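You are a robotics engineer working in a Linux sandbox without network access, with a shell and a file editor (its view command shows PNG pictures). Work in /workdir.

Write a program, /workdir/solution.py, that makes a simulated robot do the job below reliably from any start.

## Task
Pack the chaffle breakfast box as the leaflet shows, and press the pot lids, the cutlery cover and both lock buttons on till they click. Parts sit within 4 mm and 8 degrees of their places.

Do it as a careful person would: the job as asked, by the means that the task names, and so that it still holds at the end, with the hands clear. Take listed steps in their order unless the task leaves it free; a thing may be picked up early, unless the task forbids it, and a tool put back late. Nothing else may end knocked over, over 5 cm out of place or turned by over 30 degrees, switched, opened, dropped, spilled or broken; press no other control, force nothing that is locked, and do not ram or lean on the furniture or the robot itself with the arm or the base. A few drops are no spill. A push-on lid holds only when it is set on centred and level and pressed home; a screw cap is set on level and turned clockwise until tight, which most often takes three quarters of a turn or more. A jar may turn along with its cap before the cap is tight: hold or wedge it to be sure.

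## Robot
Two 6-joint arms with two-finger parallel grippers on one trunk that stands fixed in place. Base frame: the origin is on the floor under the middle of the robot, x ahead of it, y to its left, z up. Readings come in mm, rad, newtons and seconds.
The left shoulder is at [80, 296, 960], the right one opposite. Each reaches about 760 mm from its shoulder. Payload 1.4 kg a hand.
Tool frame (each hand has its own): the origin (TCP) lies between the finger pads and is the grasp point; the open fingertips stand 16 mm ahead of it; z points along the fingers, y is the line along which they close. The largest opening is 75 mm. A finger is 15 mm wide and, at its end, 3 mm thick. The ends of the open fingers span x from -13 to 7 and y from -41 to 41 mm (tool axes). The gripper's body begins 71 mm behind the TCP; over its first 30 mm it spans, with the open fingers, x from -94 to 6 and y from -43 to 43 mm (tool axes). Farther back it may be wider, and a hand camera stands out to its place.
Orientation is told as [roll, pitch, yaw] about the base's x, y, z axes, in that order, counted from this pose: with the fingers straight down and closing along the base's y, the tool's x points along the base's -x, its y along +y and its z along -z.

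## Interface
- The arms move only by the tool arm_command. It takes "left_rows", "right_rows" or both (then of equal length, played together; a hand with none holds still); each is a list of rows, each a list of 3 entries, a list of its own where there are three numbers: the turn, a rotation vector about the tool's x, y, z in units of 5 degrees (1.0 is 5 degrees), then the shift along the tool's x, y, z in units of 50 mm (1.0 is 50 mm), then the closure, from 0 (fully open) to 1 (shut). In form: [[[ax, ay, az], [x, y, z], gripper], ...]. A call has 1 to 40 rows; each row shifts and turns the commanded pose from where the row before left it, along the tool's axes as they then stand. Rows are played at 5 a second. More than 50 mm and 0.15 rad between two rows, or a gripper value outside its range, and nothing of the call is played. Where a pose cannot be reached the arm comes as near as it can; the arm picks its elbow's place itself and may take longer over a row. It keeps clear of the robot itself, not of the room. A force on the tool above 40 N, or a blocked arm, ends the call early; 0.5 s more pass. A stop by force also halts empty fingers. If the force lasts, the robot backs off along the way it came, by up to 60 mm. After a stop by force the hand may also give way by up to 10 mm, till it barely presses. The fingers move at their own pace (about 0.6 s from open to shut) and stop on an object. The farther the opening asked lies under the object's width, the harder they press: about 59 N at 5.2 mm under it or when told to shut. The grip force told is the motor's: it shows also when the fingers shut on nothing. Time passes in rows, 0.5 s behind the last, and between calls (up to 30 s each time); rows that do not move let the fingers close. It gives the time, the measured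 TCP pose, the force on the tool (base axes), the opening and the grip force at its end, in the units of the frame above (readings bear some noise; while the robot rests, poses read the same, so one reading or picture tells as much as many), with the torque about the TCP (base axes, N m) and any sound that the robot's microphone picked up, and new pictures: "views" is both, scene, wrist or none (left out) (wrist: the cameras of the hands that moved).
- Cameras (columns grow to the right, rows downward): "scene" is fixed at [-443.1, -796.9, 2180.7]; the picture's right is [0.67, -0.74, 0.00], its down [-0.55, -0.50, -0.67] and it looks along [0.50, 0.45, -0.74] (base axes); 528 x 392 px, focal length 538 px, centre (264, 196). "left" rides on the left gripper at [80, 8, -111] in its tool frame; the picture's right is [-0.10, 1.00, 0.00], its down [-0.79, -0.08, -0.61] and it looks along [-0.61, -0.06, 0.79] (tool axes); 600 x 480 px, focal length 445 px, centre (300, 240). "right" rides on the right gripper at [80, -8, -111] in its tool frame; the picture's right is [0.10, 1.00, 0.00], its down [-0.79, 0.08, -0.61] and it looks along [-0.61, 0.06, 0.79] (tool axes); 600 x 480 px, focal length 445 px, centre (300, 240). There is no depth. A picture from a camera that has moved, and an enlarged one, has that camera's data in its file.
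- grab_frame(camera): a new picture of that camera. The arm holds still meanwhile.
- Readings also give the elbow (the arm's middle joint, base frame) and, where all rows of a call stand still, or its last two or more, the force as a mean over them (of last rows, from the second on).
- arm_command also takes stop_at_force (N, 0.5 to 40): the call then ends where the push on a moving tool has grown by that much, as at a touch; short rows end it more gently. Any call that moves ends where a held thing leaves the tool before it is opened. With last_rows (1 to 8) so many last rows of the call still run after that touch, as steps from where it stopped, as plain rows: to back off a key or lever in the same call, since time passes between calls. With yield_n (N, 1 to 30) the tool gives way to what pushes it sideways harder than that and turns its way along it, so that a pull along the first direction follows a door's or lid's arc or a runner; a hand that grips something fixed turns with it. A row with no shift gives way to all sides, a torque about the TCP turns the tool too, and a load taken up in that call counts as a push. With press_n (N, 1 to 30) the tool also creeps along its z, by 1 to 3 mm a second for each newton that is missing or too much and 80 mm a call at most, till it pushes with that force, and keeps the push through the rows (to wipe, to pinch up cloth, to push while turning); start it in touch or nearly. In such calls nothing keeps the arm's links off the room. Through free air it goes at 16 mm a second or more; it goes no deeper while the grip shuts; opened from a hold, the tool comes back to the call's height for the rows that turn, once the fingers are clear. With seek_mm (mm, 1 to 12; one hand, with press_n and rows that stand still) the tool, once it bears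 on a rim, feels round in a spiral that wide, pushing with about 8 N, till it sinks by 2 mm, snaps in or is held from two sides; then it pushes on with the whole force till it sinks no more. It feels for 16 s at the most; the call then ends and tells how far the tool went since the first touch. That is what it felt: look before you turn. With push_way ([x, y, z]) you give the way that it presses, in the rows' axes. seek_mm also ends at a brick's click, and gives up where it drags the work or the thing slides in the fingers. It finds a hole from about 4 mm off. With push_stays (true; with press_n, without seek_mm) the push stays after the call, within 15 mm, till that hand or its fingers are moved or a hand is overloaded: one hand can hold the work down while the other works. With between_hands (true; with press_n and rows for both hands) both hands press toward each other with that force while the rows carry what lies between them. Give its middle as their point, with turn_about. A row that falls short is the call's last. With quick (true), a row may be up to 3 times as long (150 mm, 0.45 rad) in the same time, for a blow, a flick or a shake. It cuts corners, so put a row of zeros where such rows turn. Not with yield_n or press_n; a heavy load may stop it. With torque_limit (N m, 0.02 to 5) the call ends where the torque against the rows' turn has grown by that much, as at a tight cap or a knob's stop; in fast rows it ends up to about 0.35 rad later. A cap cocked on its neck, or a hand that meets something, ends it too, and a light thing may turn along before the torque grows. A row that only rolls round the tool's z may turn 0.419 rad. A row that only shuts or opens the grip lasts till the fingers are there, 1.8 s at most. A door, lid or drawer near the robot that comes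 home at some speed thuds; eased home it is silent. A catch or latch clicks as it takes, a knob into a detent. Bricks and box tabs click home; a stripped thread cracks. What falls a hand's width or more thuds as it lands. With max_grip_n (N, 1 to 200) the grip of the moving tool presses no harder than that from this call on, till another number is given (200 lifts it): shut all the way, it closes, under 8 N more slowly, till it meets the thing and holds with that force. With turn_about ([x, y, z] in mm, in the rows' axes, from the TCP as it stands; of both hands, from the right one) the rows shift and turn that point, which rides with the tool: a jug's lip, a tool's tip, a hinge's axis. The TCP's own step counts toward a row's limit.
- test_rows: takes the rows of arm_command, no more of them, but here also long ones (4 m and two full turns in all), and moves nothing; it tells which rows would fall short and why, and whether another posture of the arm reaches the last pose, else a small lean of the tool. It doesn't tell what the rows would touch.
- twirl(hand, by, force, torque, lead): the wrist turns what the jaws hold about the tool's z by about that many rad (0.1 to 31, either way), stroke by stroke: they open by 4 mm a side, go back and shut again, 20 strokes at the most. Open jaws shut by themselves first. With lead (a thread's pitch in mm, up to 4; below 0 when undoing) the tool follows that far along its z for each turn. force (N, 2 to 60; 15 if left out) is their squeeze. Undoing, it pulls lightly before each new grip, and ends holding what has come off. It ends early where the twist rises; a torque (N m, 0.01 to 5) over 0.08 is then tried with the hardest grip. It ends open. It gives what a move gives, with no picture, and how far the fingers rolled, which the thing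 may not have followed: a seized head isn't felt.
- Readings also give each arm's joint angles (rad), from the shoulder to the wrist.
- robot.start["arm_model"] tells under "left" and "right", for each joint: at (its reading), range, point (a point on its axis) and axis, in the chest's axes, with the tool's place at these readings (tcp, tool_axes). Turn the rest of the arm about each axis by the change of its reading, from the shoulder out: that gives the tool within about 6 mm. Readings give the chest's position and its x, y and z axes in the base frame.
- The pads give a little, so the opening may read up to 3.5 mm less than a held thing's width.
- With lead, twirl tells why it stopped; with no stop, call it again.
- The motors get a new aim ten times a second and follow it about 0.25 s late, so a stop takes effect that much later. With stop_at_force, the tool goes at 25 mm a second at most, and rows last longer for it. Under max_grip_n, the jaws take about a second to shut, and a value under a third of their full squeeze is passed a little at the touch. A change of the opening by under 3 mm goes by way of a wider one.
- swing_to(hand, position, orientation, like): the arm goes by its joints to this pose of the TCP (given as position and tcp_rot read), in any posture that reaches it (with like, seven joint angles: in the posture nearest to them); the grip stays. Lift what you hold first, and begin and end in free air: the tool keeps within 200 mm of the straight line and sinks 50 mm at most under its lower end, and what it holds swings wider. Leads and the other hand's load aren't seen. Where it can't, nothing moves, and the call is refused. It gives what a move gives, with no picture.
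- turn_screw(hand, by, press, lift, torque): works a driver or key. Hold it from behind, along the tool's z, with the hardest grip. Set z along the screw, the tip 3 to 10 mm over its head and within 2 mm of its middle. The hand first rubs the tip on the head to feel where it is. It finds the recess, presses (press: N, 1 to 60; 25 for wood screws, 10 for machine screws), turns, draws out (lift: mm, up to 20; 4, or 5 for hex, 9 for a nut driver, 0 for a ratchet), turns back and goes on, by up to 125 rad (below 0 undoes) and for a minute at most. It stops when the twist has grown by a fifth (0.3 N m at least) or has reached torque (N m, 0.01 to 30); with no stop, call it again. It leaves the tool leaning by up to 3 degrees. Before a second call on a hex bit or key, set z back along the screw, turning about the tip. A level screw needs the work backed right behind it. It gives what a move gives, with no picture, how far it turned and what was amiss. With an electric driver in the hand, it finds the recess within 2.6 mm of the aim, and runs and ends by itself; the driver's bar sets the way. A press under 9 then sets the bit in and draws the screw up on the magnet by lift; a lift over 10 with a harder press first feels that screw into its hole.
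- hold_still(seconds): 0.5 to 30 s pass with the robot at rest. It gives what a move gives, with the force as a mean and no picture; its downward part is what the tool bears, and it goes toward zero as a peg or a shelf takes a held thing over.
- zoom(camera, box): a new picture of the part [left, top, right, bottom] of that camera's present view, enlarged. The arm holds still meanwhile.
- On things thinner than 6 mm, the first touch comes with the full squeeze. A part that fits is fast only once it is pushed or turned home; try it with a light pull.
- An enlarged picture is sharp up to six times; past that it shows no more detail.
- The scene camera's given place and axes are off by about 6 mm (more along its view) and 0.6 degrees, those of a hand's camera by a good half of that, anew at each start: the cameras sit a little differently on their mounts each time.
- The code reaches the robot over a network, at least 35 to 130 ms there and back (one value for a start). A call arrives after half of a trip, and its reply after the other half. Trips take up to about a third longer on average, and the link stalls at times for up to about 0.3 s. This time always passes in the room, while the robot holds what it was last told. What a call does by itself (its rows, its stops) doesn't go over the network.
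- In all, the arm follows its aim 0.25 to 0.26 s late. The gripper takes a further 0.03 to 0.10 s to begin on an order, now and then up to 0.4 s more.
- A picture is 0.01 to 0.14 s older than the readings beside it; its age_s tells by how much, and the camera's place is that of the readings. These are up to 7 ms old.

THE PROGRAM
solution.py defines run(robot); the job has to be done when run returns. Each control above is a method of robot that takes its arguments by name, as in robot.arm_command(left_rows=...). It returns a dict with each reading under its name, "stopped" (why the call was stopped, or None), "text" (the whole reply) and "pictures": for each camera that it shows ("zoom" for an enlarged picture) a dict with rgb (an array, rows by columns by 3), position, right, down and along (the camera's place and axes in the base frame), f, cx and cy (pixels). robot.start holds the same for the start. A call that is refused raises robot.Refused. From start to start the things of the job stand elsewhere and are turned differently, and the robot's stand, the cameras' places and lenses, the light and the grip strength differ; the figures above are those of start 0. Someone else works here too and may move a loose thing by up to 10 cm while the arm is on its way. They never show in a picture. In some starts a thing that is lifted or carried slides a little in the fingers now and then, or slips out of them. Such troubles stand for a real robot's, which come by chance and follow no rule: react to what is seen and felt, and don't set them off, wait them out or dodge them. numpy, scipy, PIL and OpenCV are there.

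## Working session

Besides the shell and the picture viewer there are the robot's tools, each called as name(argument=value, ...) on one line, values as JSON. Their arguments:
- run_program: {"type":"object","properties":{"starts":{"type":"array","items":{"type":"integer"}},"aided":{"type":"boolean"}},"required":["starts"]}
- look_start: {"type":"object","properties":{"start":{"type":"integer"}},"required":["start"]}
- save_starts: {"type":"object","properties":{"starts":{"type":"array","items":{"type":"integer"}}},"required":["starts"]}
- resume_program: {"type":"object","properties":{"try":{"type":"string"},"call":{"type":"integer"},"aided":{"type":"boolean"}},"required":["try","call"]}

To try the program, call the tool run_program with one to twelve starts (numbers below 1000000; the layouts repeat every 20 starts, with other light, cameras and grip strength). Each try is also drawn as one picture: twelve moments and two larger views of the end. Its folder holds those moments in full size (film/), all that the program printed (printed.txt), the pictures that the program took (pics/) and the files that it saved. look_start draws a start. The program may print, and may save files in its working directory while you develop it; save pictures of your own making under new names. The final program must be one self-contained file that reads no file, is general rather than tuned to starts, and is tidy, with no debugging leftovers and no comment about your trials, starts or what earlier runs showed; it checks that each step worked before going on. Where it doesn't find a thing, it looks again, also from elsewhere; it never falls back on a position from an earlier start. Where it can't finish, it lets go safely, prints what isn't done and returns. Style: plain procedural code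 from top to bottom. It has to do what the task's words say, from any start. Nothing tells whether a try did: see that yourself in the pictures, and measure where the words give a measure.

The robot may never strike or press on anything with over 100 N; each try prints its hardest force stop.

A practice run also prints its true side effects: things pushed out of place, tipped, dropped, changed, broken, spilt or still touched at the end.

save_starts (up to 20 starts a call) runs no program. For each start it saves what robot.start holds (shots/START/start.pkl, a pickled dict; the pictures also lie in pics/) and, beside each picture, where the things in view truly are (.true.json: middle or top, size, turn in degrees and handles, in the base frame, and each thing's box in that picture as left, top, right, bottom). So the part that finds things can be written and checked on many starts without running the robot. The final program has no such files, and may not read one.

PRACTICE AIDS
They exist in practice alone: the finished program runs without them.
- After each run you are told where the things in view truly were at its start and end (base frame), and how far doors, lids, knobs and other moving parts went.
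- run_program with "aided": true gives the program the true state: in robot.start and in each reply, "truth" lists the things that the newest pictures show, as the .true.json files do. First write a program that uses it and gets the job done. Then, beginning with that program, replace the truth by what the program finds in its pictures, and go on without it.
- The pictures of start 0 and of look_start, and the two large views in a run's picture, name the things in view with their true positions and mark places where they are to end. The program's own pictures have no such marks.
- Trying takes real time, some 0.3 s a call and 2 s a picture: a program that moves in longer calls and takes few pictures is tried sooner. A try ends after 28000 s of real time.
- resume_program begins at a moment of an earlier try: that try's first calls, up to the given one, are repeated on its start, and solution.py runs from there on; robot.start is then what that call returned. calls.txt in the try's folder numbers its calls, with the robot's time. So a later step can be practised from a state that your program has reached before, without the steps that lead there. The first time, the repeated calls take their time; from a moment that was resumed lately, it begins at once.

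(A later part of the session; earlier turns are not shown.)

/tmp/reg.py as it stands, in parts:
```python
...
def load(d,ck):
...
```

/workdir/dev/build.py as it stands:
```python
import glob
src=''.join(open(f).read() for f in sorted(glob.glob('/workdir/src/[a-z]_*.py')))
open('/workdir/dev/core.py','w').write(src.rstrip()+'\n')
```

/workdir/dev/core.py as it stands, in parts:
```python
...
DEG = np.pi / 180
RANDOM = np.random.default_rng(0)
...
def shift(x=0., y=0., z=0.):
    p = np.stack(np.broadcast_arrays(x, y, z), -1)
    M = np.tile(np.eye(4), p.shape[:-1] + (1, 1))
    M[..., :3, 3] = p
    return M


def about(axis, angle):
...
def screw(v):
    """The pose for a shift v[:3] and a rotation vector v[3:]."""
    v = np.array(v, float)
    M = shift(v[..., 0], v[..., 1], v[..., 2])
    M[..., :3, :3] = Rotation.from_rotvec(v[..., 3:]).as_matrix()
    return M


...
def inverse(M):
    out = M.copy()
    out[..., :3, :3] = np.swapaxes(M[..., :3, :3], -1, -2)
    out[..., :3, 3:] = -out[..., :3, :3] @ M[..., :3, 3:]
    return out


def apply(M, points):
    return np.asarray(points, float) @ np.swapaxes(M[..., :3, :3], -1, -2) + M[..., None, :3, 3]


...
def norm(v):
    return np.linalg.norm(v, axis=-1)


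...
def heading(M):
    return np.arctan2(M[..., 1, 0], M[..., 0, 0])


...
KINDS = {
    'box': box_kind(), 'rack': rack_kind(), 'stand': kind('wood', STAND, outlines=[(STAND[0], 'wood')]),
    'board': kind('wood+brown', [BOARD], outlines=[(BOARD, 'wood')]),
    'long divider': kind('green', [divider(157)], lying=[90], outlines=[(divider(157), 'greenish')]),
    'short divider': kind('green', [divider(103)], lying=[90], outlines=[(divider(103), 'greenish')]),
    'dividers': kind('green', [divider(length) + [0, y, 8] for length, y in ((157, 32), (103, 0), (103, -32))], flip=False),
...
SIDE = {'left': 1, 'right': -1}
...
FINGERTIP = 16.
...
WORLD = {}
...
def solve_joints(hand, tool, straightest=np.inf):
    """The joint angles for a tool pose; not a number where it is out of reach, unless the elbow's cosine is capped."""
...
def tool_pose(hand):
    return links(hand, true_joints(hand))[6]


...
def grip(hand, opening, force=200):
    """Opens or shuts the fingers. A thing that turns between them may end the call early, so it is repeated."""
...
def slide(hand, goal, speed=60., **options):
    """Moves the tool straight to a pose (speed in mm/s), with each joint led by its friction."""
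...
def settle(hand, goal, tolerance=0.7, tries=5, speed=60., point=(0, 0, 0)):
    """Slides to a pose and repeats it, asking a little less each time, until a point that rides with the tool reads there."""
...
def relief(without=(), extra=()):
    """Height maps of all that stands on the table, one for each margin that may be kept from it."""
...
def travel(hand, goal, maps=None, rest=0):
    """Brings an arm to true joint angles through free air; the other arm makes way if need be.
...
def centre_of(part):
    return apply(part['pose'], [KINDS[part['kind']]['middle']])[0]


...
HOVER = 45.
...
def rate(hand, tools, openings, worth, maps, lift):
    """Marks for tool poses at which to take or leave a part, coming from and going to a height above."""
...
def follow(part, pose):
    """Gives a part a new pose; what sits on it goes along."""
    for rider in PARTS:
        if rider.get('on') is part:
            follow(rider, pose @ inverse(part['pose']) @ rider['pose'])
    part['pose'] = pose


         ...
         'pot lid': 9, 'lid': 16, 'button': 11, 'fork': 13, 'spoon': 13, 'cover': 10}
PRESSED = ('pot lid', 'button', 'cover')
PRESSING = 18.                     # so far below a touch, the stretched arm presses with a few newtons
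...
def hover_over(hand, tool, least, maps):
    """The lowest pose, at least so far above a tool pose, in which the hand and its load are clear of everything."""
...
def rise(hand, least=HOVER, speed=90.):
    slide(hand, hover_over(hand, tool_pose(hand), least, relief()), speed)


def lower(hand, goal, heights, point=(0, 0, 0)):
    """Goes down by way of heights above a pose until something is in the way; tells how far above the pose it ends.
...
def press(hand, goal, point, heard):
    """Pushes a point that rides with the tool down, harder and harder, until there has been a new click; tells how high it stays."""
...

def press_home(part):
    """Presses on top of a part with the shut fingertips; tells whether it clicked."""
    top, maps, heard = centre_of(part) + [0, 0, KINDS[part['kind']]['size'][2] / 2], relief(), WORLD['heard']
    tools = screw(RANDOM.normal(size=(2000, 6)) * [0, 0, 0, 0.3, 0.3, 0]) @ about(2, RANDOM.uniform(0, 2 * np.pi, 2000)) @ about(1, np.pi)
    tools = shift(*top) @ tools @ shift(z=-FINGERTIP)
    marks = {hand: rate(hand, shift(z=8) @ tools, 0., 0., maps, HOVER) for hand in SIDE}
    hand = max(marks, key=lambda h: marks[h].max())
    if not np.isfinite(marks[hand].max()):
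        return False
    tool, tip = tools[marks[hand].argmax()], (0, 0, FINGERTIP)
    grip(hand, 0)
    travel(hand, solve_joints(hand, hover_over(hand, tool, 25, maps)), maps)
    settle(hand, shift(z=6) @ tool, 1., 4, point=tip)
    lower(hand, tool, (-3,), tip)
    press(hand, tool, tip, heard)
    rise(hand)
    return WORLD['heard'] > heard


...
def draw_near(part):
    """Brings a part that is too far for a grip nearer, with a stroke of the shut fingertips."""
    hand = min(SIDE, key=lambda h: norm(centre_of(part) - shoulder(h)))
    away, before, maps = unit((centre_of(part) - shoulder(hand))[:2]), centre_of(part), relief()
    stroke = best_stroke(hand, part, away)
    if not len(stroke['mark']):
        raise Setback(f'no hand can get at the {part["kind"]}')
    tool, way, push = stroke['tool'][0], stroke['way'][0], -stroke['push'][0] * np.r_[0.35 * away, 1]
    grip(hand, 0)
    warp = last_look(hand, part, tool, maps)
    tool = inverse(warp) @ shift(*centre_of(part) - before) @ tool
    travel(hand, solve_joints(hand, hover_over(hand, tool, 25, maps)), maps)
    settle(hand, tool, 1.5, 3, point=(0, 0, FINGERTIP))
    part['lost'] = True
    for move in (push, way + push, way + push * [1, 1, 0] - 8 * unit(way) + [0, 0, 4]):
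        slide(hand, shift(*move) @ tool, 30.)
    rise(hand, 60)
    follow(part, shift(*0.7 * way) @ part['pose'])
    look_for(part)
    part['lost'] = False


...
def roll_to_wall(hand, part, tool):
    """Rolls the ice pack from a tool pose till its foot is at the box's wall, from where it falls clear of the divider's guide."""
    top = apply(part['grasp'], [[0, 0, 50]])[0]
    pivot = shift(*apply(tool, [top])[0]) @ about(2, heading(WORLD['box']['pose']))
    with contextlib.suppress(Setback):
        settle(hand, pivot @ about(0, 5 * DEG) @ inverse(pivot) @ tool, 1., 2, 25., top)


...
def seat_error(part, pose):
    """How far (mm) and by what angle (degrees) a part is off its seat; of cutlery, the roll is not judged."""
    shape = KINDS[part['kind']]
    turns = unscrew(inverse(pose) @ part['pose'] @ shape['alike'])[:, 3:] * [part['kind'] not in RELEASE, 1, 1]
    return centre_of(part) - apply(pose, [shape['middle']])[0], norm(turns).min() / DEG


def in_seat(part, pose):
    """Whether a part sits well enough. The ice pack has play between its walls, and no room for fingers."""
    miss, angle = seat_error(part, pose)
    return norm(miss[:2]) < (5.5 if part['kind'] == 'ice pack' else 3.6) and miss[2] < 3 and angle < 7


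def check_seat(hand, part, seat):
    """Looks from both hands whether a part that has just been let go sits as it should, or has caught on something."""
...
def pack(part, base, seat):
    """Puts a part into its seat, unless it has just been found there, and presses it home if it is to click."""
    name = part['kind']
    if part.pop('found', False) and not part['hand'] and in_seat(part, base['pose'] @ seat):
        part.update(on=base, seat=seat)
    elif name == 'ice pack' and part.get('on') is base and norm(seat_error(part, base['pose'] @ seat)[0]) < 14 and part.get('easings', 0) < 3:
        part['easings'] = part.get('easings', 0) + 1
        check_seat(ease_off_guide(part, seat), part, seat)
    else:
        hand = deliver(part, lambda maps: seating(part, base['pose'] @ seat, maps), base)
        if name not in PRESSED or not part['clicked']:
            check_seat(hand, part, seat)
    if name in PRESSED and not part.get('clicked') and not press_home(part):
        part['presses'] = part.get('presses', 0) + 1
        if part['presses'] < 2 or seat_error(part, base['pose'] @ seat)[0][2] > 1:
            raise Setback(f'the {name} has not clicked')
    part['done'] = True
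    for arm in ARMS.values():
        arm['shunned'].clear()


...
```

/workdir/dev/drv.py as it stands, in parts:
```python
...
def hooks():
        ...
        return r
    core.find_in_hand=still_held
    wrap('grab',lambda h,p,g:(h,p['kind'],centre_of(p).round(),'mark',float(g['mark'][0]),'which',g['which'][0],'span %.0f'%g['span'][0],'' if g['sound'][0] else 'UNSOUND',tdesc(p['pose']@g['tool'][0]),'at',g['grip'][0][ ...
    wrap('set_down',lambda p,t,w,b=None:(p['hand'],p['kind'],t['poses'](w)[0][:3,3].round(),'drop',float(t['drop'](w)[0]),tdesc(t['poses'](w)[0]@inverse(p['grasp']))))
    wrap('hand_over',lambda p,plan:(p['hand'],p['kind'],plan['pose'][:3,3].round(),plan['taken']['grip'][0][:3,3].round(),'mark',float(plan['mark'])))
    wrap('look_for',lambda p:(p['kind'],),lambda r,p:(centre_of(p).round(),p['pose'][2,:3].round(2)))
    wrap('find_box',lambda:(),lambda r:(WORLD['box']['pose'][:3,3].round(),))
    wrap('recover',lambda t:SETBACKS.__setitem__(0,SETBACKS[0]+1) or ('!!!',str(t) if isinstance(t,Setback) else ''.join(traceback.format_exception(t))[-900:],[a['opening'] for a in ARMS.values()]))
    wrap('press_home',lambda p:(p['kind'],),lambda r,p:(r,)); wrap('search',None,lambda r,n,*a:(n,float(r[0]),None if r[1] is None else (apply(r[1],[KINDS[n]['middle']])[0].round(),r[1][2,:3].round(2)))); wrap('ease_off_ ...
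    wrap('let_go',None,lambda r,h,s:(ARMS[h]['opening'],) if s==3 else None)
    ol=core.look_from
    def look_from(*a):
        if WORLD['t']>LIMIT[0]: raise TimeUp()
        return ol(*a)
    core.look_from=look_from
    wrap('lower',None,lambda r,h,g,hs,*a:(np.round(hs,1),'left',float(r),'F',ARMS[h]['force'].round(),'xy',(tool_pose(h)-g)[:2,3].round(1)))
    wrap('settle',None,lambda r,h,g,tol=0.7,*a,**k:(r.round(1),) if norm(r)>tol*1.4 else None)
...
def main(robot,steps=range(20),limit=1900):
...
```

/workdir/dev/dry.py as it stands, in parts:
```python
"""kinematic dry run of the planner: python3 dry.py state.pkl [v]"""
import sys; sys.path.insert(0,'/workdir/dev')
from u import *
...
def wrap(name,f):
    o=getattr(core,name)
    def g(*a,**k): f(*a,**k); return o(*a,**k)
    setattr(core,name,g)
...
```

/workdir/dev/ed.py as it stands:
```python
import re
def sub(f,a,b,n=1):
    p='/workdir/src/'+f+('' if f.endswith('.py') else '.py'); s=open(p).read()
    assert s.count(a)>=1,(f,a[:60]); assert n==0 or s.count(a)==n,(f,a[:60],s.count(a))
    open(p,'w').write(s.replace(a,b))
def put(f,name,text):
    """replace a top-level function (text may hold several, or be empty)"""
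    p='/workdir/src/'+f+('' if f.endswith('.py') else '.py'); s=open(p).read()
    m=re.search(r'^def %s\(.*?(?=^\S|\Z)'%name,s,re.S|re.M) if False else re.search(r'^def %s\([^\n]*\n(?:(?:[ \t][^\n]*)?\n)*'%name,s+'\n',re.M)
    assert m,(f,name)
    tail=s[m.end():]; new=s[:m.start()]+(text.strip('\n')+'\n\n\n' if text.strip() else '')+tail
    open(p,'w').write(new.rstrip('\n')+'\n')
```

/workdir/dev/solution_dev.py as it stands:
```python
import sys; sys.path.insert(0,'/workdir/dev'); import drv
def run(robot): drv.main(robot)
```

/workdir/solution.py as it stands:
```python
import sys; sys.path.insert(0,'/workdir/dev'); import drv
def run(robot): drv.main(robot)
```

```bash
cd /workdir; python3 -c "
import json
d=json.load(open('shots/0/pics/000_scene.true.json'))
print(str(d)[:1500])"; ls pics | head; cp dev/solution_dev.py solution.py
```

```text
{'time_s': 0.0, 'things': [{'name': 'breakfast box', 'centre': [571.0, 8.0, 778.0], 'size': [268.0, 166.0, 77.0], 'yaw': -94.0, 'tilt': 0, 'foot_top_z': [740.0, 817.0], 'box': [247, 161, 324, 210]}, {'name': 'long divider', 'centre': [729.0, 254.0, 775.0], 'size': [157.0, 3.0, 54.0], 'yaw': -118.0, 'tilt': 0, 'foot_top_z': [748.0, 802.0], 'box': [256, 122, 270, 157]}, {'name': 'short divider', 'centre': [701.0, 269.0, 775.0], 'size': [103.0, 3.0, 54.0], 'yaw': -118.0, 'tilt': 0, 'foot_top_z': [748.0, 802.0], 'box': [250, 128, 260, 155]}, {'name': 'short divider', 'centre': [673.0, 285.0, 775.0], 'size': [103.0, 3.0, 54.0], 'yaw': -118.0, 'tilt': 0, 'foot_top_z': [748.0, 802.0], 'box': [242, 130, 252, 157]}, {'name': 'ice pack', 'centre': [613.0, 460.0, 766.0], 'size': [92.0, 24.0, 53.0], 'yaw': -78.0, 'tilt': 0, 'foot_top_z': [740.0, 793.0], 'box': [198, 123, 216, 142]}, {'name': 'chaffle half', 'centre': [434.0, 163.0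, 768.0], 'size': [93.0, 13.0, 46.0], 'yaw': 118.0, 'tilt': 7, 'foot_top_z': [740.0, 797.0], 'box': [213, 189, 238, 202]}, {'name': 'chaffle half', 'centre': [551.0, 385.0, 763.0], 'size': [93.0, 13.0, 46.0], 'yaw': -179.0, 'tilt': 0, 'foot_top_z': [740.0, 787.0], 'box': [198, 143, 216, 161]}, {'name': 'chaffle half', 'centre': [555.0, 273.0, 746.0], 'size': [93.0, 13.0, 46.0], 'yaw': -71.0, 'tilt': 90, 'foot_top_z': [740.0, 753.0], 'box': [214, 161, 238, 174]}, {'name': 'chaffle half', 'centre': [333.0, 328.0, 763.0], 'size': [93.0, 13.0, 46.0], 'yaw': 76.0, 't
```

View /workdir/start0/pics/000_scene.png

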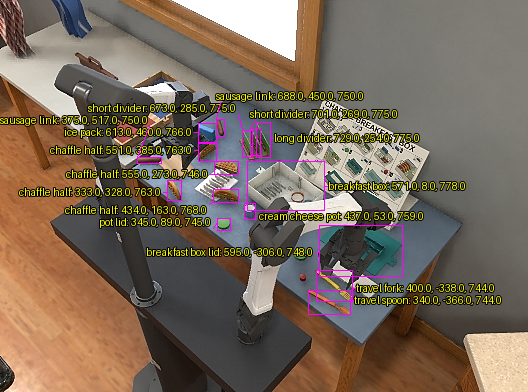

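```bash
cd /workdir; ls runs | head -30; for d in runs/00[1-8]*; do echo $d $(ls $d/pics 2>/dev/null | wc -l) $(ls $d/*.png 2>/dev/null| wc -l); done; ls pics /tmp/*.png | head -40
```

```text
002_start0
003_start3
004_start3
005_start16
005_start3
006_start3
006_start4
006_start5
006_start6
006_start7
006_start8
007_start1
007_start3
007_start4
007_start7
007_start8
008_start1
009_start17
009_start3
009_start9
010_start3
011_start3
012_start3
013_start0
013_start1
013_start10
013_start2
013_start4
013_start5
013_start6
runs/002_start0 22 1
runs/003_start3 6 1
runs/004_start3 18 1
runs/005_start16 90 1
runs/005_start3 90 1
runs/006_start3 6 1
runs/006_start4 6 1
runs/006_start5 6 1
runs/006_start6 6 1
runs/006_start7 6 1
runs/006_start8 6 1
runs/007_start1 110 1
runs/007_start3 110 1
runs/007_start4 112 1
runs/007_start7 110 1
runs/007_start8 110 1
runs/008_start1 6 1
/tmp/a.png
/tmp/all0.png
/tmp/all1.png
/tmp/b.png
/tmp/f.png
/tmp/m.png
/tmp/m1.png
/tmp/m2.png
/tmp/m3.png
/tmp/m4.png
/tmp/m7.png
/tmp/m8.png
/tmp/m_box.png
/tmp/m_button.png
/tmp/m_ice.png
/tmp/m_short.png
/tmp/z1.png
/tmp/z2.png

pics:
```

```bash
cd /workdir; ls runs/002_start0/pics runs/003_start3/pics runs/004_start3/pics; python3 - <<'E'
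import cv2,glob,numpy as np
F=sorted(glob.glob('/workdir/runs/002_start0/pics/*.png')+glob.glob('/workdir/runs/003_start3/pics/*.png')+glob.glob('/workdir/runs/004_start3/pics/*.png'))
ims=[cv2.putText(cv2.resize(cv2.imread(f),(240,192)),f[14:17]+f.split('/')[-1][:8],(2,14),0,0.5,(0,255,255),1) for f in F]
ims+=[ims[0]*0]*(-len(ims)%6)
cv2.imwrite('/tmp/m.png',np.vstack([np.hstack(ims[i:i+6]) for i in range(0,len(ims),6)]))
E
```

```text
runs/002_start0/pics:
000_left.json
000_left.png
000_right.json
000_right.png
000_scene.json
000_scene.png
001_zoom.json
001_zoom.png
002_zoom.json
002_zoom.png
003_zoom.json
003_zoom.png
004_zoom.json
004_zoom.png
005_zoom.json
005_zoom.png
006_zoom.json
006_zoom.png
007_zoom.json
007_zoom.png
008_zoom.json
008_zoom.png

runs/003_start3/pics:
000_left.json
000_left.png
000_right.json
000_right.png
000_scene.json
000_scene.png

runs/004_start3/pics:
000_left.json
000_left.png
000_right.json
000_right.png
000_scene.json
000_scene.png
002_left.json
002_left.png
016_scene.json
016_scene.png
017_zoom.json
017_zoom.png
018_zoom.json
018_zoom.png
019_zoom.json
019_zoom.png
020_zoom.json
020_zoom.png
```

View /tmp/m.png

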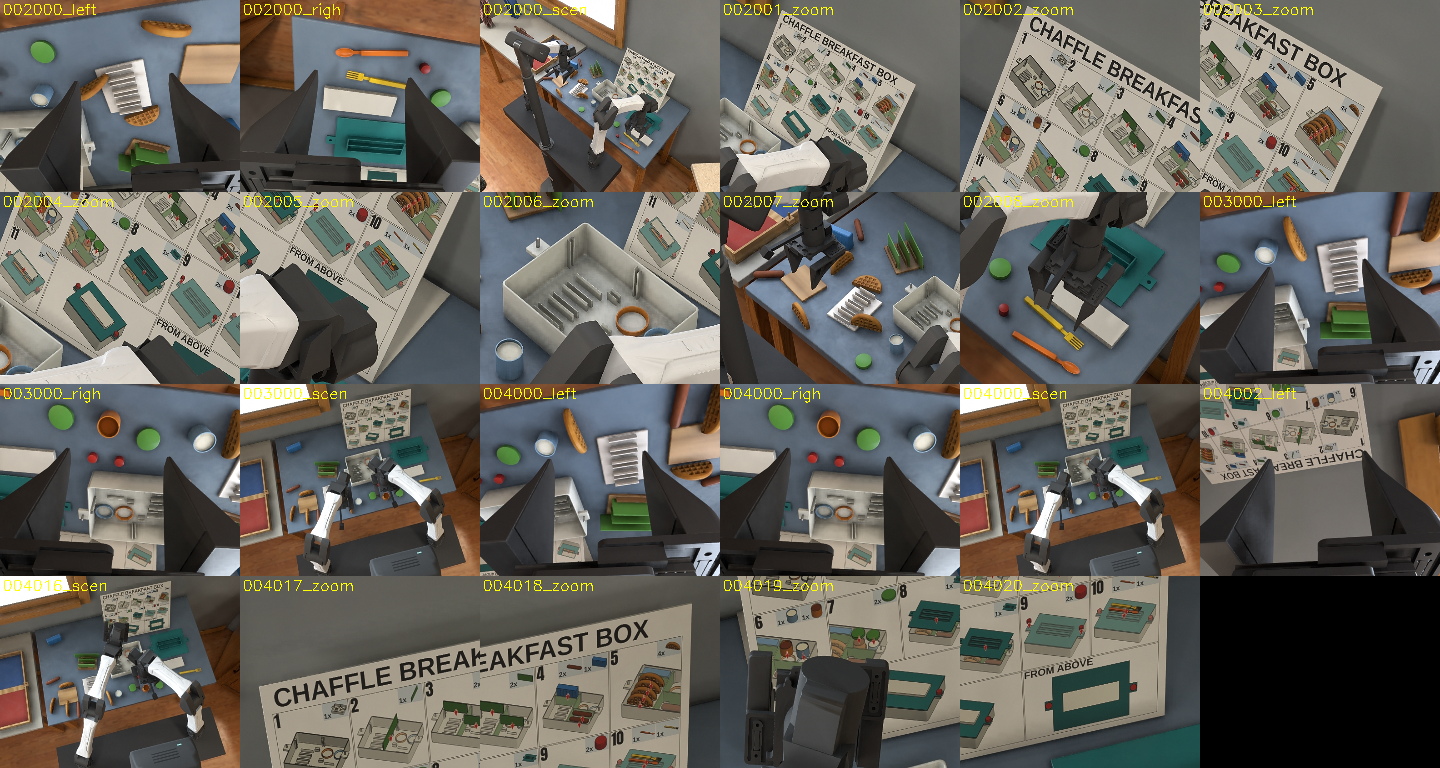

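```bash
cd /workdir; cat > /tmp/e1.py <<'E'
import sys; sys.path.insert(0,'/workdir/dev')
from ed import *
put('j_handling','press_home','''
def touch_top(part):
    """Sets the shut fingertips on top of a part; returns the hand and its tool's pose, which is none if no hand gets there."""
    top, maps = centre_of(part) + [0, 0, KINDS[part['kind']]['size'][2] / 2], relief()
    tools = screw(RANDOM.normal(size=(2000, 6)) * [0, 0, 0, 0.3, 0.3, 0]) @ about(2, RANDOM.uniform(0, 2 * np.pi, 2000)) @ about(1, np.pi)
    tools = shift(*top) @ tools @ shift(z=-FINGERTIP)
    marks = {hand: rate(hand, shift(z=6) @ tools, 0., 0., maps, HOVER) for hand in SIDE}
    hand = max(marks, key=lambda h: marks[h].max())
    if not np.isfinite(marks[hand].max()):
        return hand, None
    tool = tools[marks[hand].argmax()]
    grip(hand, 0)
    travel(hand, solve_joints(hand, hover_over(hand, tool, 25, maps)), maps)
    settle(hand, shift(z=8) @ tool, 1., 4, point=TIP)
    lower(hand, tool, (-3,), TIP)
    return hand, tool


def press_home(part):
    """Presses on top of a part with the shut fingertips; tells whether it clicked."""
    heard = WORLD['heard']
    hand, tool = touch_top(part)
    if tool is not None:
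        press(hand, tool, TIP, heard)
        rise(hand)
    return WORLD['heard'] > heard


def shove(part, way):
    """Draws a part that leaves no room for fingers along the box's floor, with the fingertips pressed on it; returns the hand."""
    hand, tool = touch_top(part)
    if tool is not None:
        slide(hand, shift(z=-10) @ tool, 20.)
        start, aim, gone = apply(tool_pose(hand), [TIP])[0], np.zeros(3), np.zeros(3)
        for _ in range(3):
            aim += 0.9 * (way - gone)
            slide(hand, shift(*aim[:2], -10) @ tool, 20.)
            gone = apply(tool_pose(hand), [TIP])[0] - start
        slide(hand, shift(z=4) @ tool_pose(hand), 20.)
        follow(part, shift(*0.5 * way) @ part['pose'])
        rise(hand, 40)
    return hand
''')
sub('j_handling',"point=(0, 0, FINGERTIP))","point=TIP)")
sub('j_handling',"PRESSED = (","TIP = (0, 0, FINGERTIP)\nPRESSED = (")
sub('j_handling',"about(0, 5 * DEG) @ inverse(pivot)","about(0, 4 * DEG) @ inverse(pivot)")
put('k_job','in_seat','''
def in_seat(part, pose):
    """Whether a part sits well enough. The ice pack has play between its walls, which is taken out later."""
    miss, angle = seat_error(part, pose)
    return norm(miss[:2]) < (10 if part['kind'] == 'ice pack' else 3.6) and miss[2] < 3 and angle < 7
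''')
sub('k_job',"""    if name in PRESSED and not part.get('clicked') and""","""    for _ in range(3 if name == 'ice pack' else 0):
        way = -(seat_error(part, base['pose'] @ seat)[0] @ base['pose'][:3, 0]) * base['pose'][:3, 0]
        if norm(way) > 2.6:
            check_seat(shove(part, way), part, seat)
    if name in PRESSED and not part.get('clicked') and""")
sub('../dev/drv',"wrap('ease_off_guide',lambda p,s:())","wrap('ease_off_guide',lambda p,s:()); wrap('shove',lambda p,w:(w.round(1),))")
E
python3 /tmp/e1.py; python3 dev/build.py; python3 -m pyflakes dev/core.py 2>&1 | head; grep -n "FINGERTIP =" src/*.py; cat solution.py; cd dev; python3 dry.py 5 2>&1 | tail -5
```

```text
python3.13: No module named pyflakes
src/c_arm.py:12:FINGERTIP = 16.
import sys; sys.path.insert(0,'/workdir/dev'); import drv
def run(robot): drv.main(robot)
start5 t699 cpu90 -1: gRl2 parkl2 gLl1 parkl1 gRl6 parkl6 gRl2 parkl2 gRl1 drag163/0 | 0lo: gLl44~20 drag37/2 gLl45 seatl45 | 7ch: gLl9w1 HO seatl8
```

```bash
cd /workdir; cat > solution.py <<'E'
import sys; sys.path.insert(0,'/workdir/dev'); import drv
from core import *
import core
def run(robot):
    orig=core.roll_to_wall; n=[0]
    def roll(hand,part,tool):
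        n[0]+=1; B=WORLD['box']['pose']
        if n[0]==1 and drv.START in('42','44'): return orig(hand,part,shift(*(B[:3,0]*(5 if drv.START=='42' else -5)))@tool)
        if n[0]==1 and drv.START in('47','51'):
            top=apply(part['grasp'],[[0,0,50]])[0]; pivot=shift(*apply(tool,[top])[0])@about(2,heading(B))
            return core.settle(hand,pivot@about(0,-6*DEG)@inverse(pivot)@tool,1.,2,25.,top)
        return orig(hand,part,tool)
    core.roll_to_wall=roll
    drv.main(robot)
E
```

```text
(no output)
```

run_program(starts=[92,40,42,63,44,65,47,51])

```text
start 92: the program ran to its end; ended at 1339 s after 894 calls; force stops 0; side effects: none; picture: runs/033_start92/film.png
truly, at the start (base frame, mm): breakfast box middle [557.0, 116.0, 778.0], turned -87.0 degrees; long divider middle [662.0, 366.0, 775.0], turned -92.0 degrees; short divider middle [630.0, 367.0, 775.0], turned -92.0 degrees; short divider middle [598.0, 368.0, 775.0], turned -92.0 degrees; ice pack middle [801.0, 348.0, 766.0], turned -72.0 degrees; chaffle half middle [356.0, 458.0, 763.0], turned -109.0 degrees; chaffle half middle [328.0, 347.0, 763.0], turned 100.0 degrees; chaffle half middle [427.0, 187.0, 763.0], turned 82.0 degrees; chaffle half middle [550.0, 588.0, 763.0], turned 60.0 degrees; sausage link middle [430.0, 463.0, 759.0], turned -78.0 degrees; sausage link middle [522.0, 473.0, 750.0], turned -141.0 degrees; syrup pot middle [361.0, 220.0, 759.0], turned 162.0 degrees; cream cheese pot middle [399.0, 49.0, 759.0], turned -102.0 degrees; breakfast box lid middle [597.0, -177.0, 748.0], turned -91.0 degrees; travel fork middle [391.0, -279.0, 744.0], turned -90.0 degrees; travel spoon middle [348.0, -251.0, 744.0], turned -85.0 degrees
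truly, at the end (base frame, mm): breakfast box middle [463.0, 162.0, 778.0], turned -88.0 degrees; breakfast box lid middle [463.0, 163.0, 810.0], turned -88.0 degrees; travel fork middle [474.0, 164.0, 811.0], turned -88.0 degrees; travel spoon middle [449.0, 162.0, 811.0], turned -86.0 degrees; cutlery cover middle [463.0, 163.0, 816.0], turned -88.0 degrees; lock button middle [468.0, 39.0, 815.0], turned 129.0 degrees; lock button middle [459.0, 285.0, 815.0], turned 60.0 degrees; sausage board middle [438.0, 495.0, 744.0], turned -90.0 degrees; toast rack middle [448.0, 340.0, 751.0], turned -90.0 degrees; divider stand middle [593.0, 374.0, 752.0], turned -113.0 degrees
ended, setbacks 0 failed []

start 40: the program ran to its end; ended at 1404 s after 973 calls; force stops 0; side effects: none; picture: runs/033_start40/film.png
truly, at the start (base frame, mm): breakfast box middle [571.0, 8.0, 778.0], turned -94.0 degrees; long divider middle [729.0, 254.0, 775.0], turned -118.0 degrees; short divider middle [701.0, 269.0, 775.0], turned -118.0 degrees; short divider middle [673.0, 285.0, 775.0], turned -118.0 degrees; ice pack middle [613.0, 460.0, 766.0], turned -78.0 degrees; chaffle half middle [434.0, 163.0, 768.0], turned 118.0 degrees; chaffle half middle [551.0, 385.0, 763.0], turned -179.0 degrees; chaffle half middle [555.0, 273.0, 746.0], turned -71.0 degrees; chaffle half middle [333.0, 328.0, 763.0], turned 76.0 degrees; sausage link middle [375.0, 517.0, 750.0], turned -45.0 degrees; sausage link middle [688.0, 450.0, 750.0], turned 55.0 degrees; syrup pot middle [364.0, -37.0, 759.0], turned 80.0 degrees; cream cheese pot middle [437.0, 53.0, 759.0], turned 82.0 degrees; breakfast box lid middle [595.0, -306.0, 748.0], turned -89.0 degrees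; travel fork middle [400.0, -338.0, 744.0], turned -94.0 degrees; travel spoon middle [340.0, -366.0, 744.0], turned -82.0 degrees
truly, at the end (base frame, mm): breakfast box middle [417.0, -69.0, 778.0], turned -94.0 degrees; breakfast box lid middle [417.0, -69.0, 810.0], turned -94.0 degrees; travel fork middle [429.0, -70.0, 811.0], turned -95.0 degrees; travel spoon middle [405.0, -69.0, 811.0], turned -94.0 degrees; cutlery cover middle [417.0, -69.0, 816.0], turned -94.0 degrees; lock button middle [426.0, 54.0, 815.0], turned -174.0 degrees; lock button middle [408.0, -192.0, 815.0], turned -159.0 degrees; sausage board middle [425.0, 418.0, 744.0], turned -97.0 degrees; toast rack middle [458.0, 237.0, 751.0], turned -84.0 degrees; divider stand middle [673.0, 288.0, 752.0], turned -133.0 degrees
ended, setbacks 2 failed []

start 42: the program ran to its end; ended at 1524 s after 1019 calls; force stops 0; side effects: none; picture: runs/033_start42/film.png
truly, at the start (base frame, mm): breakfast box middle [563.0, -110.0, 778.0], turned -90.0 degrees; long divider middle [745.0, 158.0, 775.0], turned -79.0 degrees; short divider middle [713.0, 152.0, 775.0], turned -79.0 degrees; short divider middle [682.0, 146.0, 775.0], turned -79.0 degrees; ice pack middle [675.0, 291.0, 766.0], turned 119.0 degrees; chaffle half middle [401.0, 253.0, 769.0], turned -141.0 degrees; chaffle half middle [328.0, 308.0, 763.0], turned 79.0 degrees; chaffle half middle [332.0, 146.0, 763.0], turned 100.0 degrees; chaffle half middle [753.0, 307.0, 763.0], turned 61.0 degrees; sausage link middle [485.0, 367.0, 759.0], turned 43.0 degrees; sausage link middle [506.0, 239.0, 750.0], turned 178.0 degrees; syrup pot middle [431.0, 16.0, 759.0], turned -121.0 degrees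; cream cheese pot middle [387.0, -48.0, 759.0], turned -85.0 degrees; breakfast box lid middle [598.0, -400.0, 748.0], turned -90.0 degrees; travel fork middle [370.0, -448.0, 744.0], turned -118.0 degrees; travel spoon middle [383.0, -189.0, 744.0], turned 9.0 degrees
truly, at the end (base frame, mm): breakfast box middle [416.0, -72.0, 778.0], turned -86.0 degrees; breakfast box lid middle [417.0, -71.0, 810.0], turned -86.0 degrees; travel fork middle [429.0, -70.0, 811.0], turned -86.0 degrees; travel spoon middle [406.0, -71.0, 811.0], turned -86.0 degrees; cutlery cover middle [417.0, -71.0, 816.0], turned -86.0 degrees; lock button middle [407.0, 51.0, 815.0], turned 111.0 degrees; lock button middle [425.0, -195.0, 815.0], turned -66.0 degrees; linen caddy middle [553.0, 660.0, 771.0], turned -90.0 degrees; toast rack middle [448.0, 140.0, 751.0], turned -90.0 degrees
ended, setbacks 4 failed []

start 63: the program ran to its end; ended at 1363 s after 929 calls; force stops 0; side effects: none; picture: runs/033_start63/film.png
truly, at the start (base frame, mm): breakfast box middle [556.0, -47.0, 778.0], turned -89.0 degrees; long divider middle [636.0, 182.0, 775.0], turned -103.0 degrees; short divider middle [605.0, 190.0, 775.0], turned -103.0 degrees; short divider middle [574.0, 197.0, 775.0], turned -103.0 degrees; ice pack middle [790.0, 367.0, 766.0], turned 100.0 degrees; chaffle half middle [499.0, 343.0, 763.0], turned 91.0 degrees; chaffle half middle [364.0, 101.0, 763.0], turned 10.0 degrees; chaffle half middle [403.0, 443.0, 763.0], turned -21.0 degrees; chaffle half middle [361.0, 357.0, 769.0], turned 173.0 degrees; sausage link middle [343.0, 296.0, 750.0], turned -7.0 degrees; sausage link middle [545.0, 420.0, 750.0], turned 101.0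 degrees; syrup pot middle [362.0, -127.0, 759.0], turned 49.0 degrees; cream cheese pot middle [370.0, 42.0, 759.0], turned 81.0 degrees; breakfast box lid middle [598.0, -350.0, 748.0], turned -90.0 degrees; travel fork middle [398.0, -430.0, 744.0], turned -94.0 degrees; travel spoon middle [331.0, -376.0, 744.0], turned -92.0 degrees
truly, at the end (base frame, mm): breakfast box middle [417.0, -64.0, 778.0], turned -89.0 degrees; breakfast box lid middle [416.0, -64.0, 810.0], turned -89.0 degrees; travel fork middle [428.0, -64.0, 811.0], turned -89.0 degrees; travel spoon middle [404.0, -64.0, 811.0], turned -89.0 degrees; cutlery cover middle [416.0, -64.0, 816.0], turned -89.0 degrees; lock button middle [414.0, 59.0, 815.0], turned -78.0 degrees; sausage board middle [435.0, 345.0, 744.0], turned -91.0 degrees; toast rack middle [448.0, 190.0, 751.0], turned -90.0 degrees; linen caddy middle [553.0, 710.0, 771.0], turned -90.0 degrees; divider stand middle [608.0, 189.0, 752.0], turned -109.0 degrees
ended, setbacks 1 failed []

start 44: the program ran to its end; ended at 1624 s after 996 calls; force stops 1, the hardest at 40 N; side effects: none; picture: runs/033_start44/film.png
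truly, at the start (base frame, mm): breakfast box middle [558.0, 10.0, 778.0], turned -90.0 degrees; long divider middle [660.0, 260.0, 775.0], turned -90.0 degrees; short divider middle [628.0, 260.0, 775.0], turned -90.0 degrees; short divider middle [596.0, 260.0, 775.0], turned -90.0 degrees; ice pack middle [808.0, 367.0, 766.0], turned -125.0 degrees; chaffle half middle [395.0, 144.0, 768.0], turned 68.0 degrees; chaffle half middle [524.0, 374.0, 763.0], turned 72.0 degrees; chaffle half middle [751.0, 248.0, 763.0], turned -61.0 degrees; chaffle half middle [492.0, 500.0, 763.0], turned 20.0 degrees; sausage link middle [341.0, 378.0, 750.0], turned 39.0 degrees; sausage link middle [628.0, 472.0, 750.0], turned 172.0 degrees; syrup pot middle [343.0, 257.0, 759.0], turned -134.0 degrees; cream cheese pot middle [325.0, -85.0, 759.0], turned -162.0 degrees; breakfast box lid middle [598.0, -300.0, 748.0], turned -90.0 degrees; travel fork middle [399.0, -410.0, 744.0], turned -170.0 degrees; travel spoon middle [348.0, -263.0, 744.0], turned -80.0 degrees
truly, at the end (base frame, mm): breakfast box middle [453.0, -29.0, 778.0], turned -89.0 degrees; breakfast box lid middle [454.0, -28.0, 810.0], turned -89.0 degrees; travel fork middle [466.0, -28.0, 811.0], turned -89.0 degrees; travel spoon middle [442.0, -28.0, 811.0], turned -90.0 degrees; cutlery cover middle [454.0, -28.0, 816.0], turned -89.0 degrees; lock button middle [452.0, 94.0, 815.0], turned 116.0 degrees; lock button middle [455.0, -152.0, 815.0], turned -151.0 degrees; sausage board middle [438.0, 395.0, 744.0], turned -90.0 degrees; toast rack middle [455.0, 223.0, 751.0], turned -87.0 degrees; divider stand middle [589.0, 252.0, 752.0], turned -67.0 degrees
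ended, setbacks 6 failed []

start 65: the program ran to its end; ended at 1466 s after 1026 calls; force stops 1, the hardest at 40 N; side effects: none; picture: runs/033_start65/film.png
truly, at the start (base frame, mm): breakfast box middle [584.0, -93.0, 778.0], turned -84.0 degrees; long divider middle [708.0, 158.0, 775.0], turned -91.0 degrees; short divider middle [676.0, 158.0, 775.0], turned -91.0 degrees; short divider middle [644.0, 159.0, 775.0], turned -91.0 degrees; ice pack middle [606.0, 343.0, 766.0], turned 87.0 degrees; chaffle half middle [317.0, 174.0, 763.0], turned -92.0 degrees; chaffle half middle [579.0, 121.0, 763.0], turned 120.0 degrees; chaffle half middle [422.0, 209.0, 749.0], turned -29.0 degrees; chaffle half middle [534.0, 355.0, 763.0], turned 128.0 degrees; sausage link middle [690.0, 373.0, 750.0], turned -33.0 degrees; sausage link middle [340.0, 320.0, 750.0], turned 34.0 degrees; syrup pot middle [400.0, -28.0, 759.0], turned 178.0 degrees; cream cheese pot middle [401.0, -87.0, 759.0], turned 97.0 degrees; breakfast box lid middle [595.0, -403.0, 748.0], turned -89.0 degrees; travel fork middle [394.0, -466.0, 744.0], turned -83.0 degrees; travel spoon middle [333.0, -470.0, 744.0], turned 103.0 degrees
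truly, at the end (base frame, mm): breakfast box middle [417.0, -75.0, 778.0], turned -84.0 degrees; breakfast box lid middle [416.0, -75.0, 810.0], turned -84.0 degrees; travel fork middle [427.0, -74.0, 811.0], turned -83.0 degrees; travel spoon middle [405.0, -74.0, 811.0], turned -83.0 degrees; cutlery cover middle [416.0, -75.0, 816.0], turned -83.0 degrees; lock button middle [431.0, -197.0, 815.0], turned 4.0 degrees; lock button middle [403.0, 47.0, 815.0], turned -175.0 degrees; linen caddy middle [553.0, 660.0, 771.0], turned -90.0 degrees; toast rack middle [441.0, 124.0, 751.0], turned -94.0 degrees
ended, setbacks 8 failed [(5, 'the fingers met something beside the ice pack')]

start 47: the program ran to its end; ended at 1919 s after 1240 calls; force stops 0; side effects: none; picture: runs/033_start47/film.png
truly, at the start (base frame, mm): breakfast box middle [564.0, -3.0, 778.0], turned -88.0 degrees; long divider middle [631.0, 238.0, 775.0], turned -65.0 degrees; short divider middle [602.0, 225.0, 775.0], turned -65.0 degrees; short divider middle [573.0, 211.0, 775.0], turned -65.0 degrees; ice pack middle [716.0, 284.0, 766.0], turned 117.0 degrees; chaffle half middle [333.0, 170.0, 763.0], turned -95.0 degrees; chaffle half middle [346.0, 308.0, 763.0], turned -109.0 degrees; chaffle half middle [466.0, 391.0, 772.0], turned 110.0 degrees; chaffle half middle [529.0, 431.0, 763.0], turned -82.0 degrees; sausage link middle [397.0, 465.0, 759.0], turned -3.0 degrees; sausage link middle [692.0, 484.0, 750.0], turned -10.0 degrees; syrup pot middle [407.0, 12.0, 759.0], turned -124.0 degrees; cream cheese pot middle [462.0, -184.0, 759.0], turned -87.0 degrees; breakfast box lid middle [598.0, -300.0, 748.0], turned -90.0 degrees; travel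 fork middle [389.0, -342.0, 744.0], turned -90.0 degrees; travel spoon middle [326.0, -350.0, 744.0], turned -93.0 degrees
truly, at the end (base frame, mm): breakfast box middle [579.0, 101.0, 778.0], turned -41.0 degrees; long divider middle [578.0, 101.0, 771.0], turned 49.0 degrees; short divider middle [570.0, 172.0, 771.0], turned -42.0 degrees; short divider middle [479.0, 157.0, 767.0], turned 49.0 degrees; ice pack middle [582.0, 187.0, 770.0], turned 139.0 degrees; chaffle half middle [535.0, 136.0, 767.0], turned -41.0 degrees; chaffle half middle [554.0, 156.0, 767.0], turned 139.0 degrees; chaffle half middle [517.0, 115.0, 767.0], turned 140.0 degrees; chaffle half middle [497.0, 94.0, 767.0], turned -41.0 degrees; sausage link middle [580.0, 17.0, 754.0], turned -41.0 degrees; sausage link middle [608.0, 40.0, 757.0], turned -33.0 degrees; syrup pot middle [626.0, 111.0, 763.0], turned -104.0 degrees; cream cheese pot middle [357.0, -41.0, 759.0], turned -50.0 degrees; breakfast box lid middle [597.0, -302.0, 748.0], turned -90.0 degrees; travel fork middle [389.0, -342.0, 744.0], turned -90.0 degrees; travel spoon middle [326.0, -350.0, 744.0], turned -93.0 degrees
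time up at 11 [(2, 'no free way for the left arm')]

start 51: the program ran to its end; ended at 1209 s after 824 calls; force stops 0; side effects: none; picture: runs/033_start51/film.png
truly, at the start (base frame, mm): breakfast box middle [539.0, 62.0, 778.0], turned -95.0 degrees; long divider middle [581.0, 308.0, 775.0], turned -90.0 degrees; short divider middle [549.0, 308.0, 775.0], turned -90.0 degrees; short divider middle [517.0, 307.0, 775.0], turned -90.0 degrees; ice pack middle [679.0, 436.0, 766.0], turned -39.0 degrees; chaffle half middle [527.0, 435.0, 763.0], turned -120.0 degrees; chaffle half middle [294.0, 404.0, 763.0], turned -56.0 degrees; chaffle half middle [430.0, 416.0, 772.0], turned -78.0 degrees; chaffle half middle [273.0, 133.0, 763.0], turned 72.0 degrees; sausage link middle [519.0, 532.0, 750.0], turned 1.0 degrees; syrup pot middle [282.0, 247.0, 759.0], turned -79.0 degrees; cream cheese pot middle [379.0, 174.0, 759.0], turned 62.0 degrees; breakfast box lid middle [549.0, -263.0, 748.0], turned -90.0 degrees; travel fork middle [362.0, -275.0, 744.0], turned -90.0 degrees; travel spoon middle [400.0, -38.0, 744.0], turned 96.0 degrees; pot lid middle [353.0, 96.0, 745.0], turned -62.0 degrees
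truly, at the end (base frame, mm): breakfast box middle [428.0, -7.0, 778.0], turned -94.0 degrees; breakfast box lid middle [428.0, -7.0, 810.0], turned -94.0 degrees; travel spoon middle [416.0, -6.0, 811.0], turned -94.0 degrees; cutlery cover middle [428.0, -7.0, 816.0], turned -94.0 degrees; lock button middle [419.0, -130.0, 815.0], turned -157.0 degrees; lock button middle [437.0, 116.0, 815.0], turned 78.0 degrees; toast rack middle [398.0, 290.0, 751.0], turned -90.0 degrees; divider stand middle [546.0, 308.0, 752.0], turned -89.0 degrees
ended, setbacks 2 failed []
```

```bash
cd /workdir; for s in 92 40 42 63 44 65 47 51; do echo == $s; grep -E "!!!|GIVING|TIME|shove|ease_off|seat_error -> ice" runs/033_start$s/log.txt | cut -c1-190; done
```

```text
== 92
 702.3 c448 p100 seat_error -> ice pack [ 1.8 -0.4 -0.7] 0.37
 702.3 c448 p100 seat_error -> ice pack [ 1.8 -0.4 -0.7] 0.37
 702.3 c448 p100 seat_error -> ice pack [ 1.8 -0.4 -0.7] 0.37
 702.3 c448 p100 seat_error -> ice pack [ 1.8 -0.4 -0.7] 0.37
== 40
 704.8 c480 p101 seat_error -> ice pack [ 1.3  1.6 -0.7] 0.49
 704.8 c480 p101 seat_error -> ice pack [ 1.3  1.6 -0.7] 0.49
 704.8 c480 p101 seat_error -> ice pack [ 1.3  1.6 -0.7] 0.49
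 704.8 c480 p101 seat_error -> ice pack [ 1.3  1.6 -0.7] 0.49
 966.8 c662 p134 recover !!! the cheese pot is not where it was [60.5, 52.7]
1187.8 c808 p165 recover !!! the button has slid in the fingers [60.5, 18.8]
== 42
 367.3 c205 p57 recover !!! the long divider is not where it was [26.0, 21.6]
 729.8 c458 p105 seat_error -> ice pack [-3.5 -1.  10.4] 7.89
 729.8 c458 p105 recover !!! the ice pack sits askew [28.4, 21.6]
 738.0 c459 p105 seat_error -> ice pack [-3.5 -1.  10.4] 7.89
 738.0 c459 p105 ease_off_guide
 764.7 c476 p108 seat_error -> ice pack [-1.2 -3.5 -0.1] 1.11
 764.7 c476 p108 seat_error -> ice pack [-1.2 -3.5 -0.1] 1.11
 764.7 c476 p108 shove [-0.2  3.4 -0. ]
 778.2 c489 p110 seat_error -> ice pack [-0.7 -3.3 -0.4] 1.04
 778.2 c489 p110 seat_error -> ice pack [-0.7 -3.3 -0.4] 1.04
 778.2 c489 p110 shove [-0.2  3.3 -0. ]
 794.5 c504 p112 seat_error -> ice pack [-1.7 -3.5 -1. ] 3.79
 794.5 c504 p112 seat_error -> ice pack [-1.7 -3.5 -1. ] 3.79
 794.5 c504 p112 shove [-0.2  3.3 -0. ]
 811.6 c519 p114 seat_error -> ice pack [-1.5 -2.9 -0.9] 3.86
1360.3 c919 p180 recover !!! the fingers did not shut on the fork [0.1, 34.0]
1369.2 c923 p181 recover !!! the fork is not where it was [0.1, 34.0]
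== 63
 287.0 c170 p50 recover !!! the box is not where it was [55.6, 35.3]
 728.3 c462 p105 seat_error -> ice pack [ 1.1 -0.2 -0.5] 0.17
 728.3 c462 p105 seat_error -> ice pack [ 1.1 -0.2 -0.5] 0.17
 728.3 c462 p105 seat_error -> ice pack [ 1.1 -0.2 -0.5] 0.17
 728.3 c462 p105 seat_error -> ice pack [ 1.1 -0.2 -0.5] 0.17
== 44
 554.9 c329 p82 recover !!! the fingers met something beside the ice pack [61.8, 21.8]
 569.1 c336 p83 recover !!! the left arm stopped: stopped in row 1 (left hand): the force on the tool passed its limit at 40 N (the readings are from after the stop); the commanded pose is n
 658.2 c392 p95 seat_error -> ice pack [ 1.1  2.7 -0.7] 0.88
 658.2 c392 p95 seat_error -> ice pack [ 1.1  2.7 -0.7] 0.88
 658.2 c392 p95 shove [ 0.  -2.7  0. ]
 686.7 c409 p97 seat_error -> ice pack [ 0.9  2.8 -0.7] 0.33
 686.7 c409 p97 seat_error -> ice pack [ 0.9  2.8 -0.7] 0.33
 686.7 c409 p97 shove [ 0.  -2.8  0. ]
 705.3 c425 p99 seat_error -> ice pack [ 2.2  3.4 -0.6] 0.13
 705.3 c425 p99 seat_error -> ice pack [ 2.2  3.4 -0.6] 0.13
 705.3 c425 p99 shove [ 0.1 -3.4  0. ]
 719.4 c437 p101 seat_error -> ice pack [ 2.2  3.4 -0.6] 0.13
 862.5 c529 p120 recover !!! the chaffle is not where it was [46.4, 21.8]
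1338.0 c798 p177 recover !!! the button is not where it was [44.7, 7.1]
1396.5 c837 p187 recover !!! the button is not where it was [38.6, 7.1]
1450.1 c877 p198 recover !!! the button sits askew [24.5, 7.1]
== 65
 599.1 c395 p86 recover !!! the left arm stopped: stopped in row 1 (left hand): the force on the tool passed its limit at 40 N (the readings are from after the stop); the commanded pose is n
 613.6 c400 p87 recover !!! the ice pack is not where it was [49.3, 23.9]
 628.6 c410 p92 seat_error -> ice pack [ 95.1 356.   -3.5] 25.04
 647.8 c426 p96 recover !!! the fingers met something beside the ice pack [36.4, 23.9]
 665.9 c441 p100 recover !!! the fingers met something beside the ice pack [43.3, 23.9]
 710.4 c474 p104 recover !!! the ice pack is not where it was [41.6, 23.9]
 722.2 c486 p110 seat_error -> ice pack [-106.1  288.7   -3.3] 15.69
 744.9 c502 p114 GIVING UP STEP 5 the fingers met something beside the ice pack
 772.1 c521 p117 recover !!! the fingers met something beside the chaffle [31.6, 29.8]
1032.2 c704 p147 recover !!! the left arm stopped: out of reach [12.4, 17.4]
1143.1 c785 p164 recover !!! the pot lid is not where it was [42.6, 72.7]
== 47
 234.6 c119 p42 recover !!! there is no way to set the button down [55.2, 18.7]
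 256.2 c132 p42 recover !!! the left camera has no place to look from [24.8, 18.7]
 278.3 c143 p43 recover !!! the left arm stopped: out of reach [30.5, 18.7]
 312.5 c164 p45 recover !!! the box is not where it was [14.7, 18.7]
 474.2 c282 p66 recover !!! the left arm stopped: out of reach [2.1, 18.7]
 474.2 c282 p66 recover !!! no free way for the left arm [2.1, 18.7]
 474.2 c282 p66 recover !!! no free way for the left arm [2.1, 18.7]
 474.2 c282 p66 recover !!! no free way for the left arm [2.1, 18.7]
 474.2 c282 p66 recover !!! no free way for the left arm [2.1, 18.7]
 474.2 c282 p66 GIVING UP STEP 2 no free way for the left arm
 495.1 c292 p67 recover !!! there is no way to set the button down [30.1, 18.7]
 528.4 c312 p71 recover !!! the sausage has slid in the fingers [19.3, 29.8]
 646.3 c384 p85 recover !!! the sausage is not in its seat [34.3, 23.6]
 719.6 c427 p96 recover !!! the sausage has slid in the fingers [34.3, 18.8]
 810.8 c481 p105 recover !!! the ice pack is not where it was [58.4, 33.8]
 860.4 c498 p113 seat_error -> ice pack [241.  225.3  -3.5] 15.44
 922.0 c521 p117 recover !!! the box is not where it was [23.6, 33.8]
 943.9 c533 p122 recover !!! no hand can get hold of the box [23.6, 33.8]
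 992.8 c558 p126 seat_error -> ice pack [-0.3  0.7  7.5] 10.10
 992.8 c558 p126 recover !!! the ice pack sits askew [27.5, 33.8]
 998.9 c559 p126 seat_error -> ice pack [-0.3  0.7  7.5] 10.10
 998.9 c559 p126 ease_off_guide
1030.1 c578 p129 seat_error -> ice pack [ 1.5  0.3 -0.2] 0.35
1030.1 c578 p129 seat_error -> ice pack [ 1.5  0.3 -0.2] 0.35
1030.1 c578 p129 seat_error -> ice pack [ 1.5  0.3 -0.2] 0.35
1030.1 c578 p129 seat_error -> ice pack [ 1.5  0.3 -0.2] 0.35
1322.2 c777 p165 recover !!! no grip serves for the syrup pot [47.8, 48.5]
1537.4 c942 p192 recover !!! no grip serves for the cheese pot [42.7, 48.7]
1627.1 c1013 p204 recover !!! no grip serves for the cheese pot [42.7, 47.9]
1717.5 c1086 p216 recover !!! no grip serves for the cheese pot [42.7, 48.4]
1809.3 c1161 p228 recover !!! no grip serves for the cheese pot [42.7, 48.6]
1916.8 c1239 p240 recover !!! no grip serves for the cheese pot [48.5, 48.6]
1919.3 c1240 p240 TIME UP 11
== 51
 512.8 c340 p79 seat_error -> ice pack [-1.1 -0.1  7.1] 10.71
 512.8 c340 p79 recover !!! the ice pack sits askew [28.3, 55.4]
 518.4 c341 p79 seat_error -> ice pack [-1.1 -0.1  7.1] 10.71
 518.4 c341 p79 ease_off_guide
 548.2 c358 p82 seat_error -> ice pack [ 1.6 -2.7 -0.3] 0.22
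 548.2 c358 p82 seat_error -> ice pack [ 1.6 -2.7 -0.3] 0.22
 548.2 c358 p82 seat_error -> ice pack [ 1.6 -2.7 -0.3] 0.22
 548.2 c358 p82 seat_error -> ice pack [ 1.6 -2.7 -0.3] 0.22
 881.6 c591 p123 recover !!! the pot lid is not where it was [42.8, 55.5]
```

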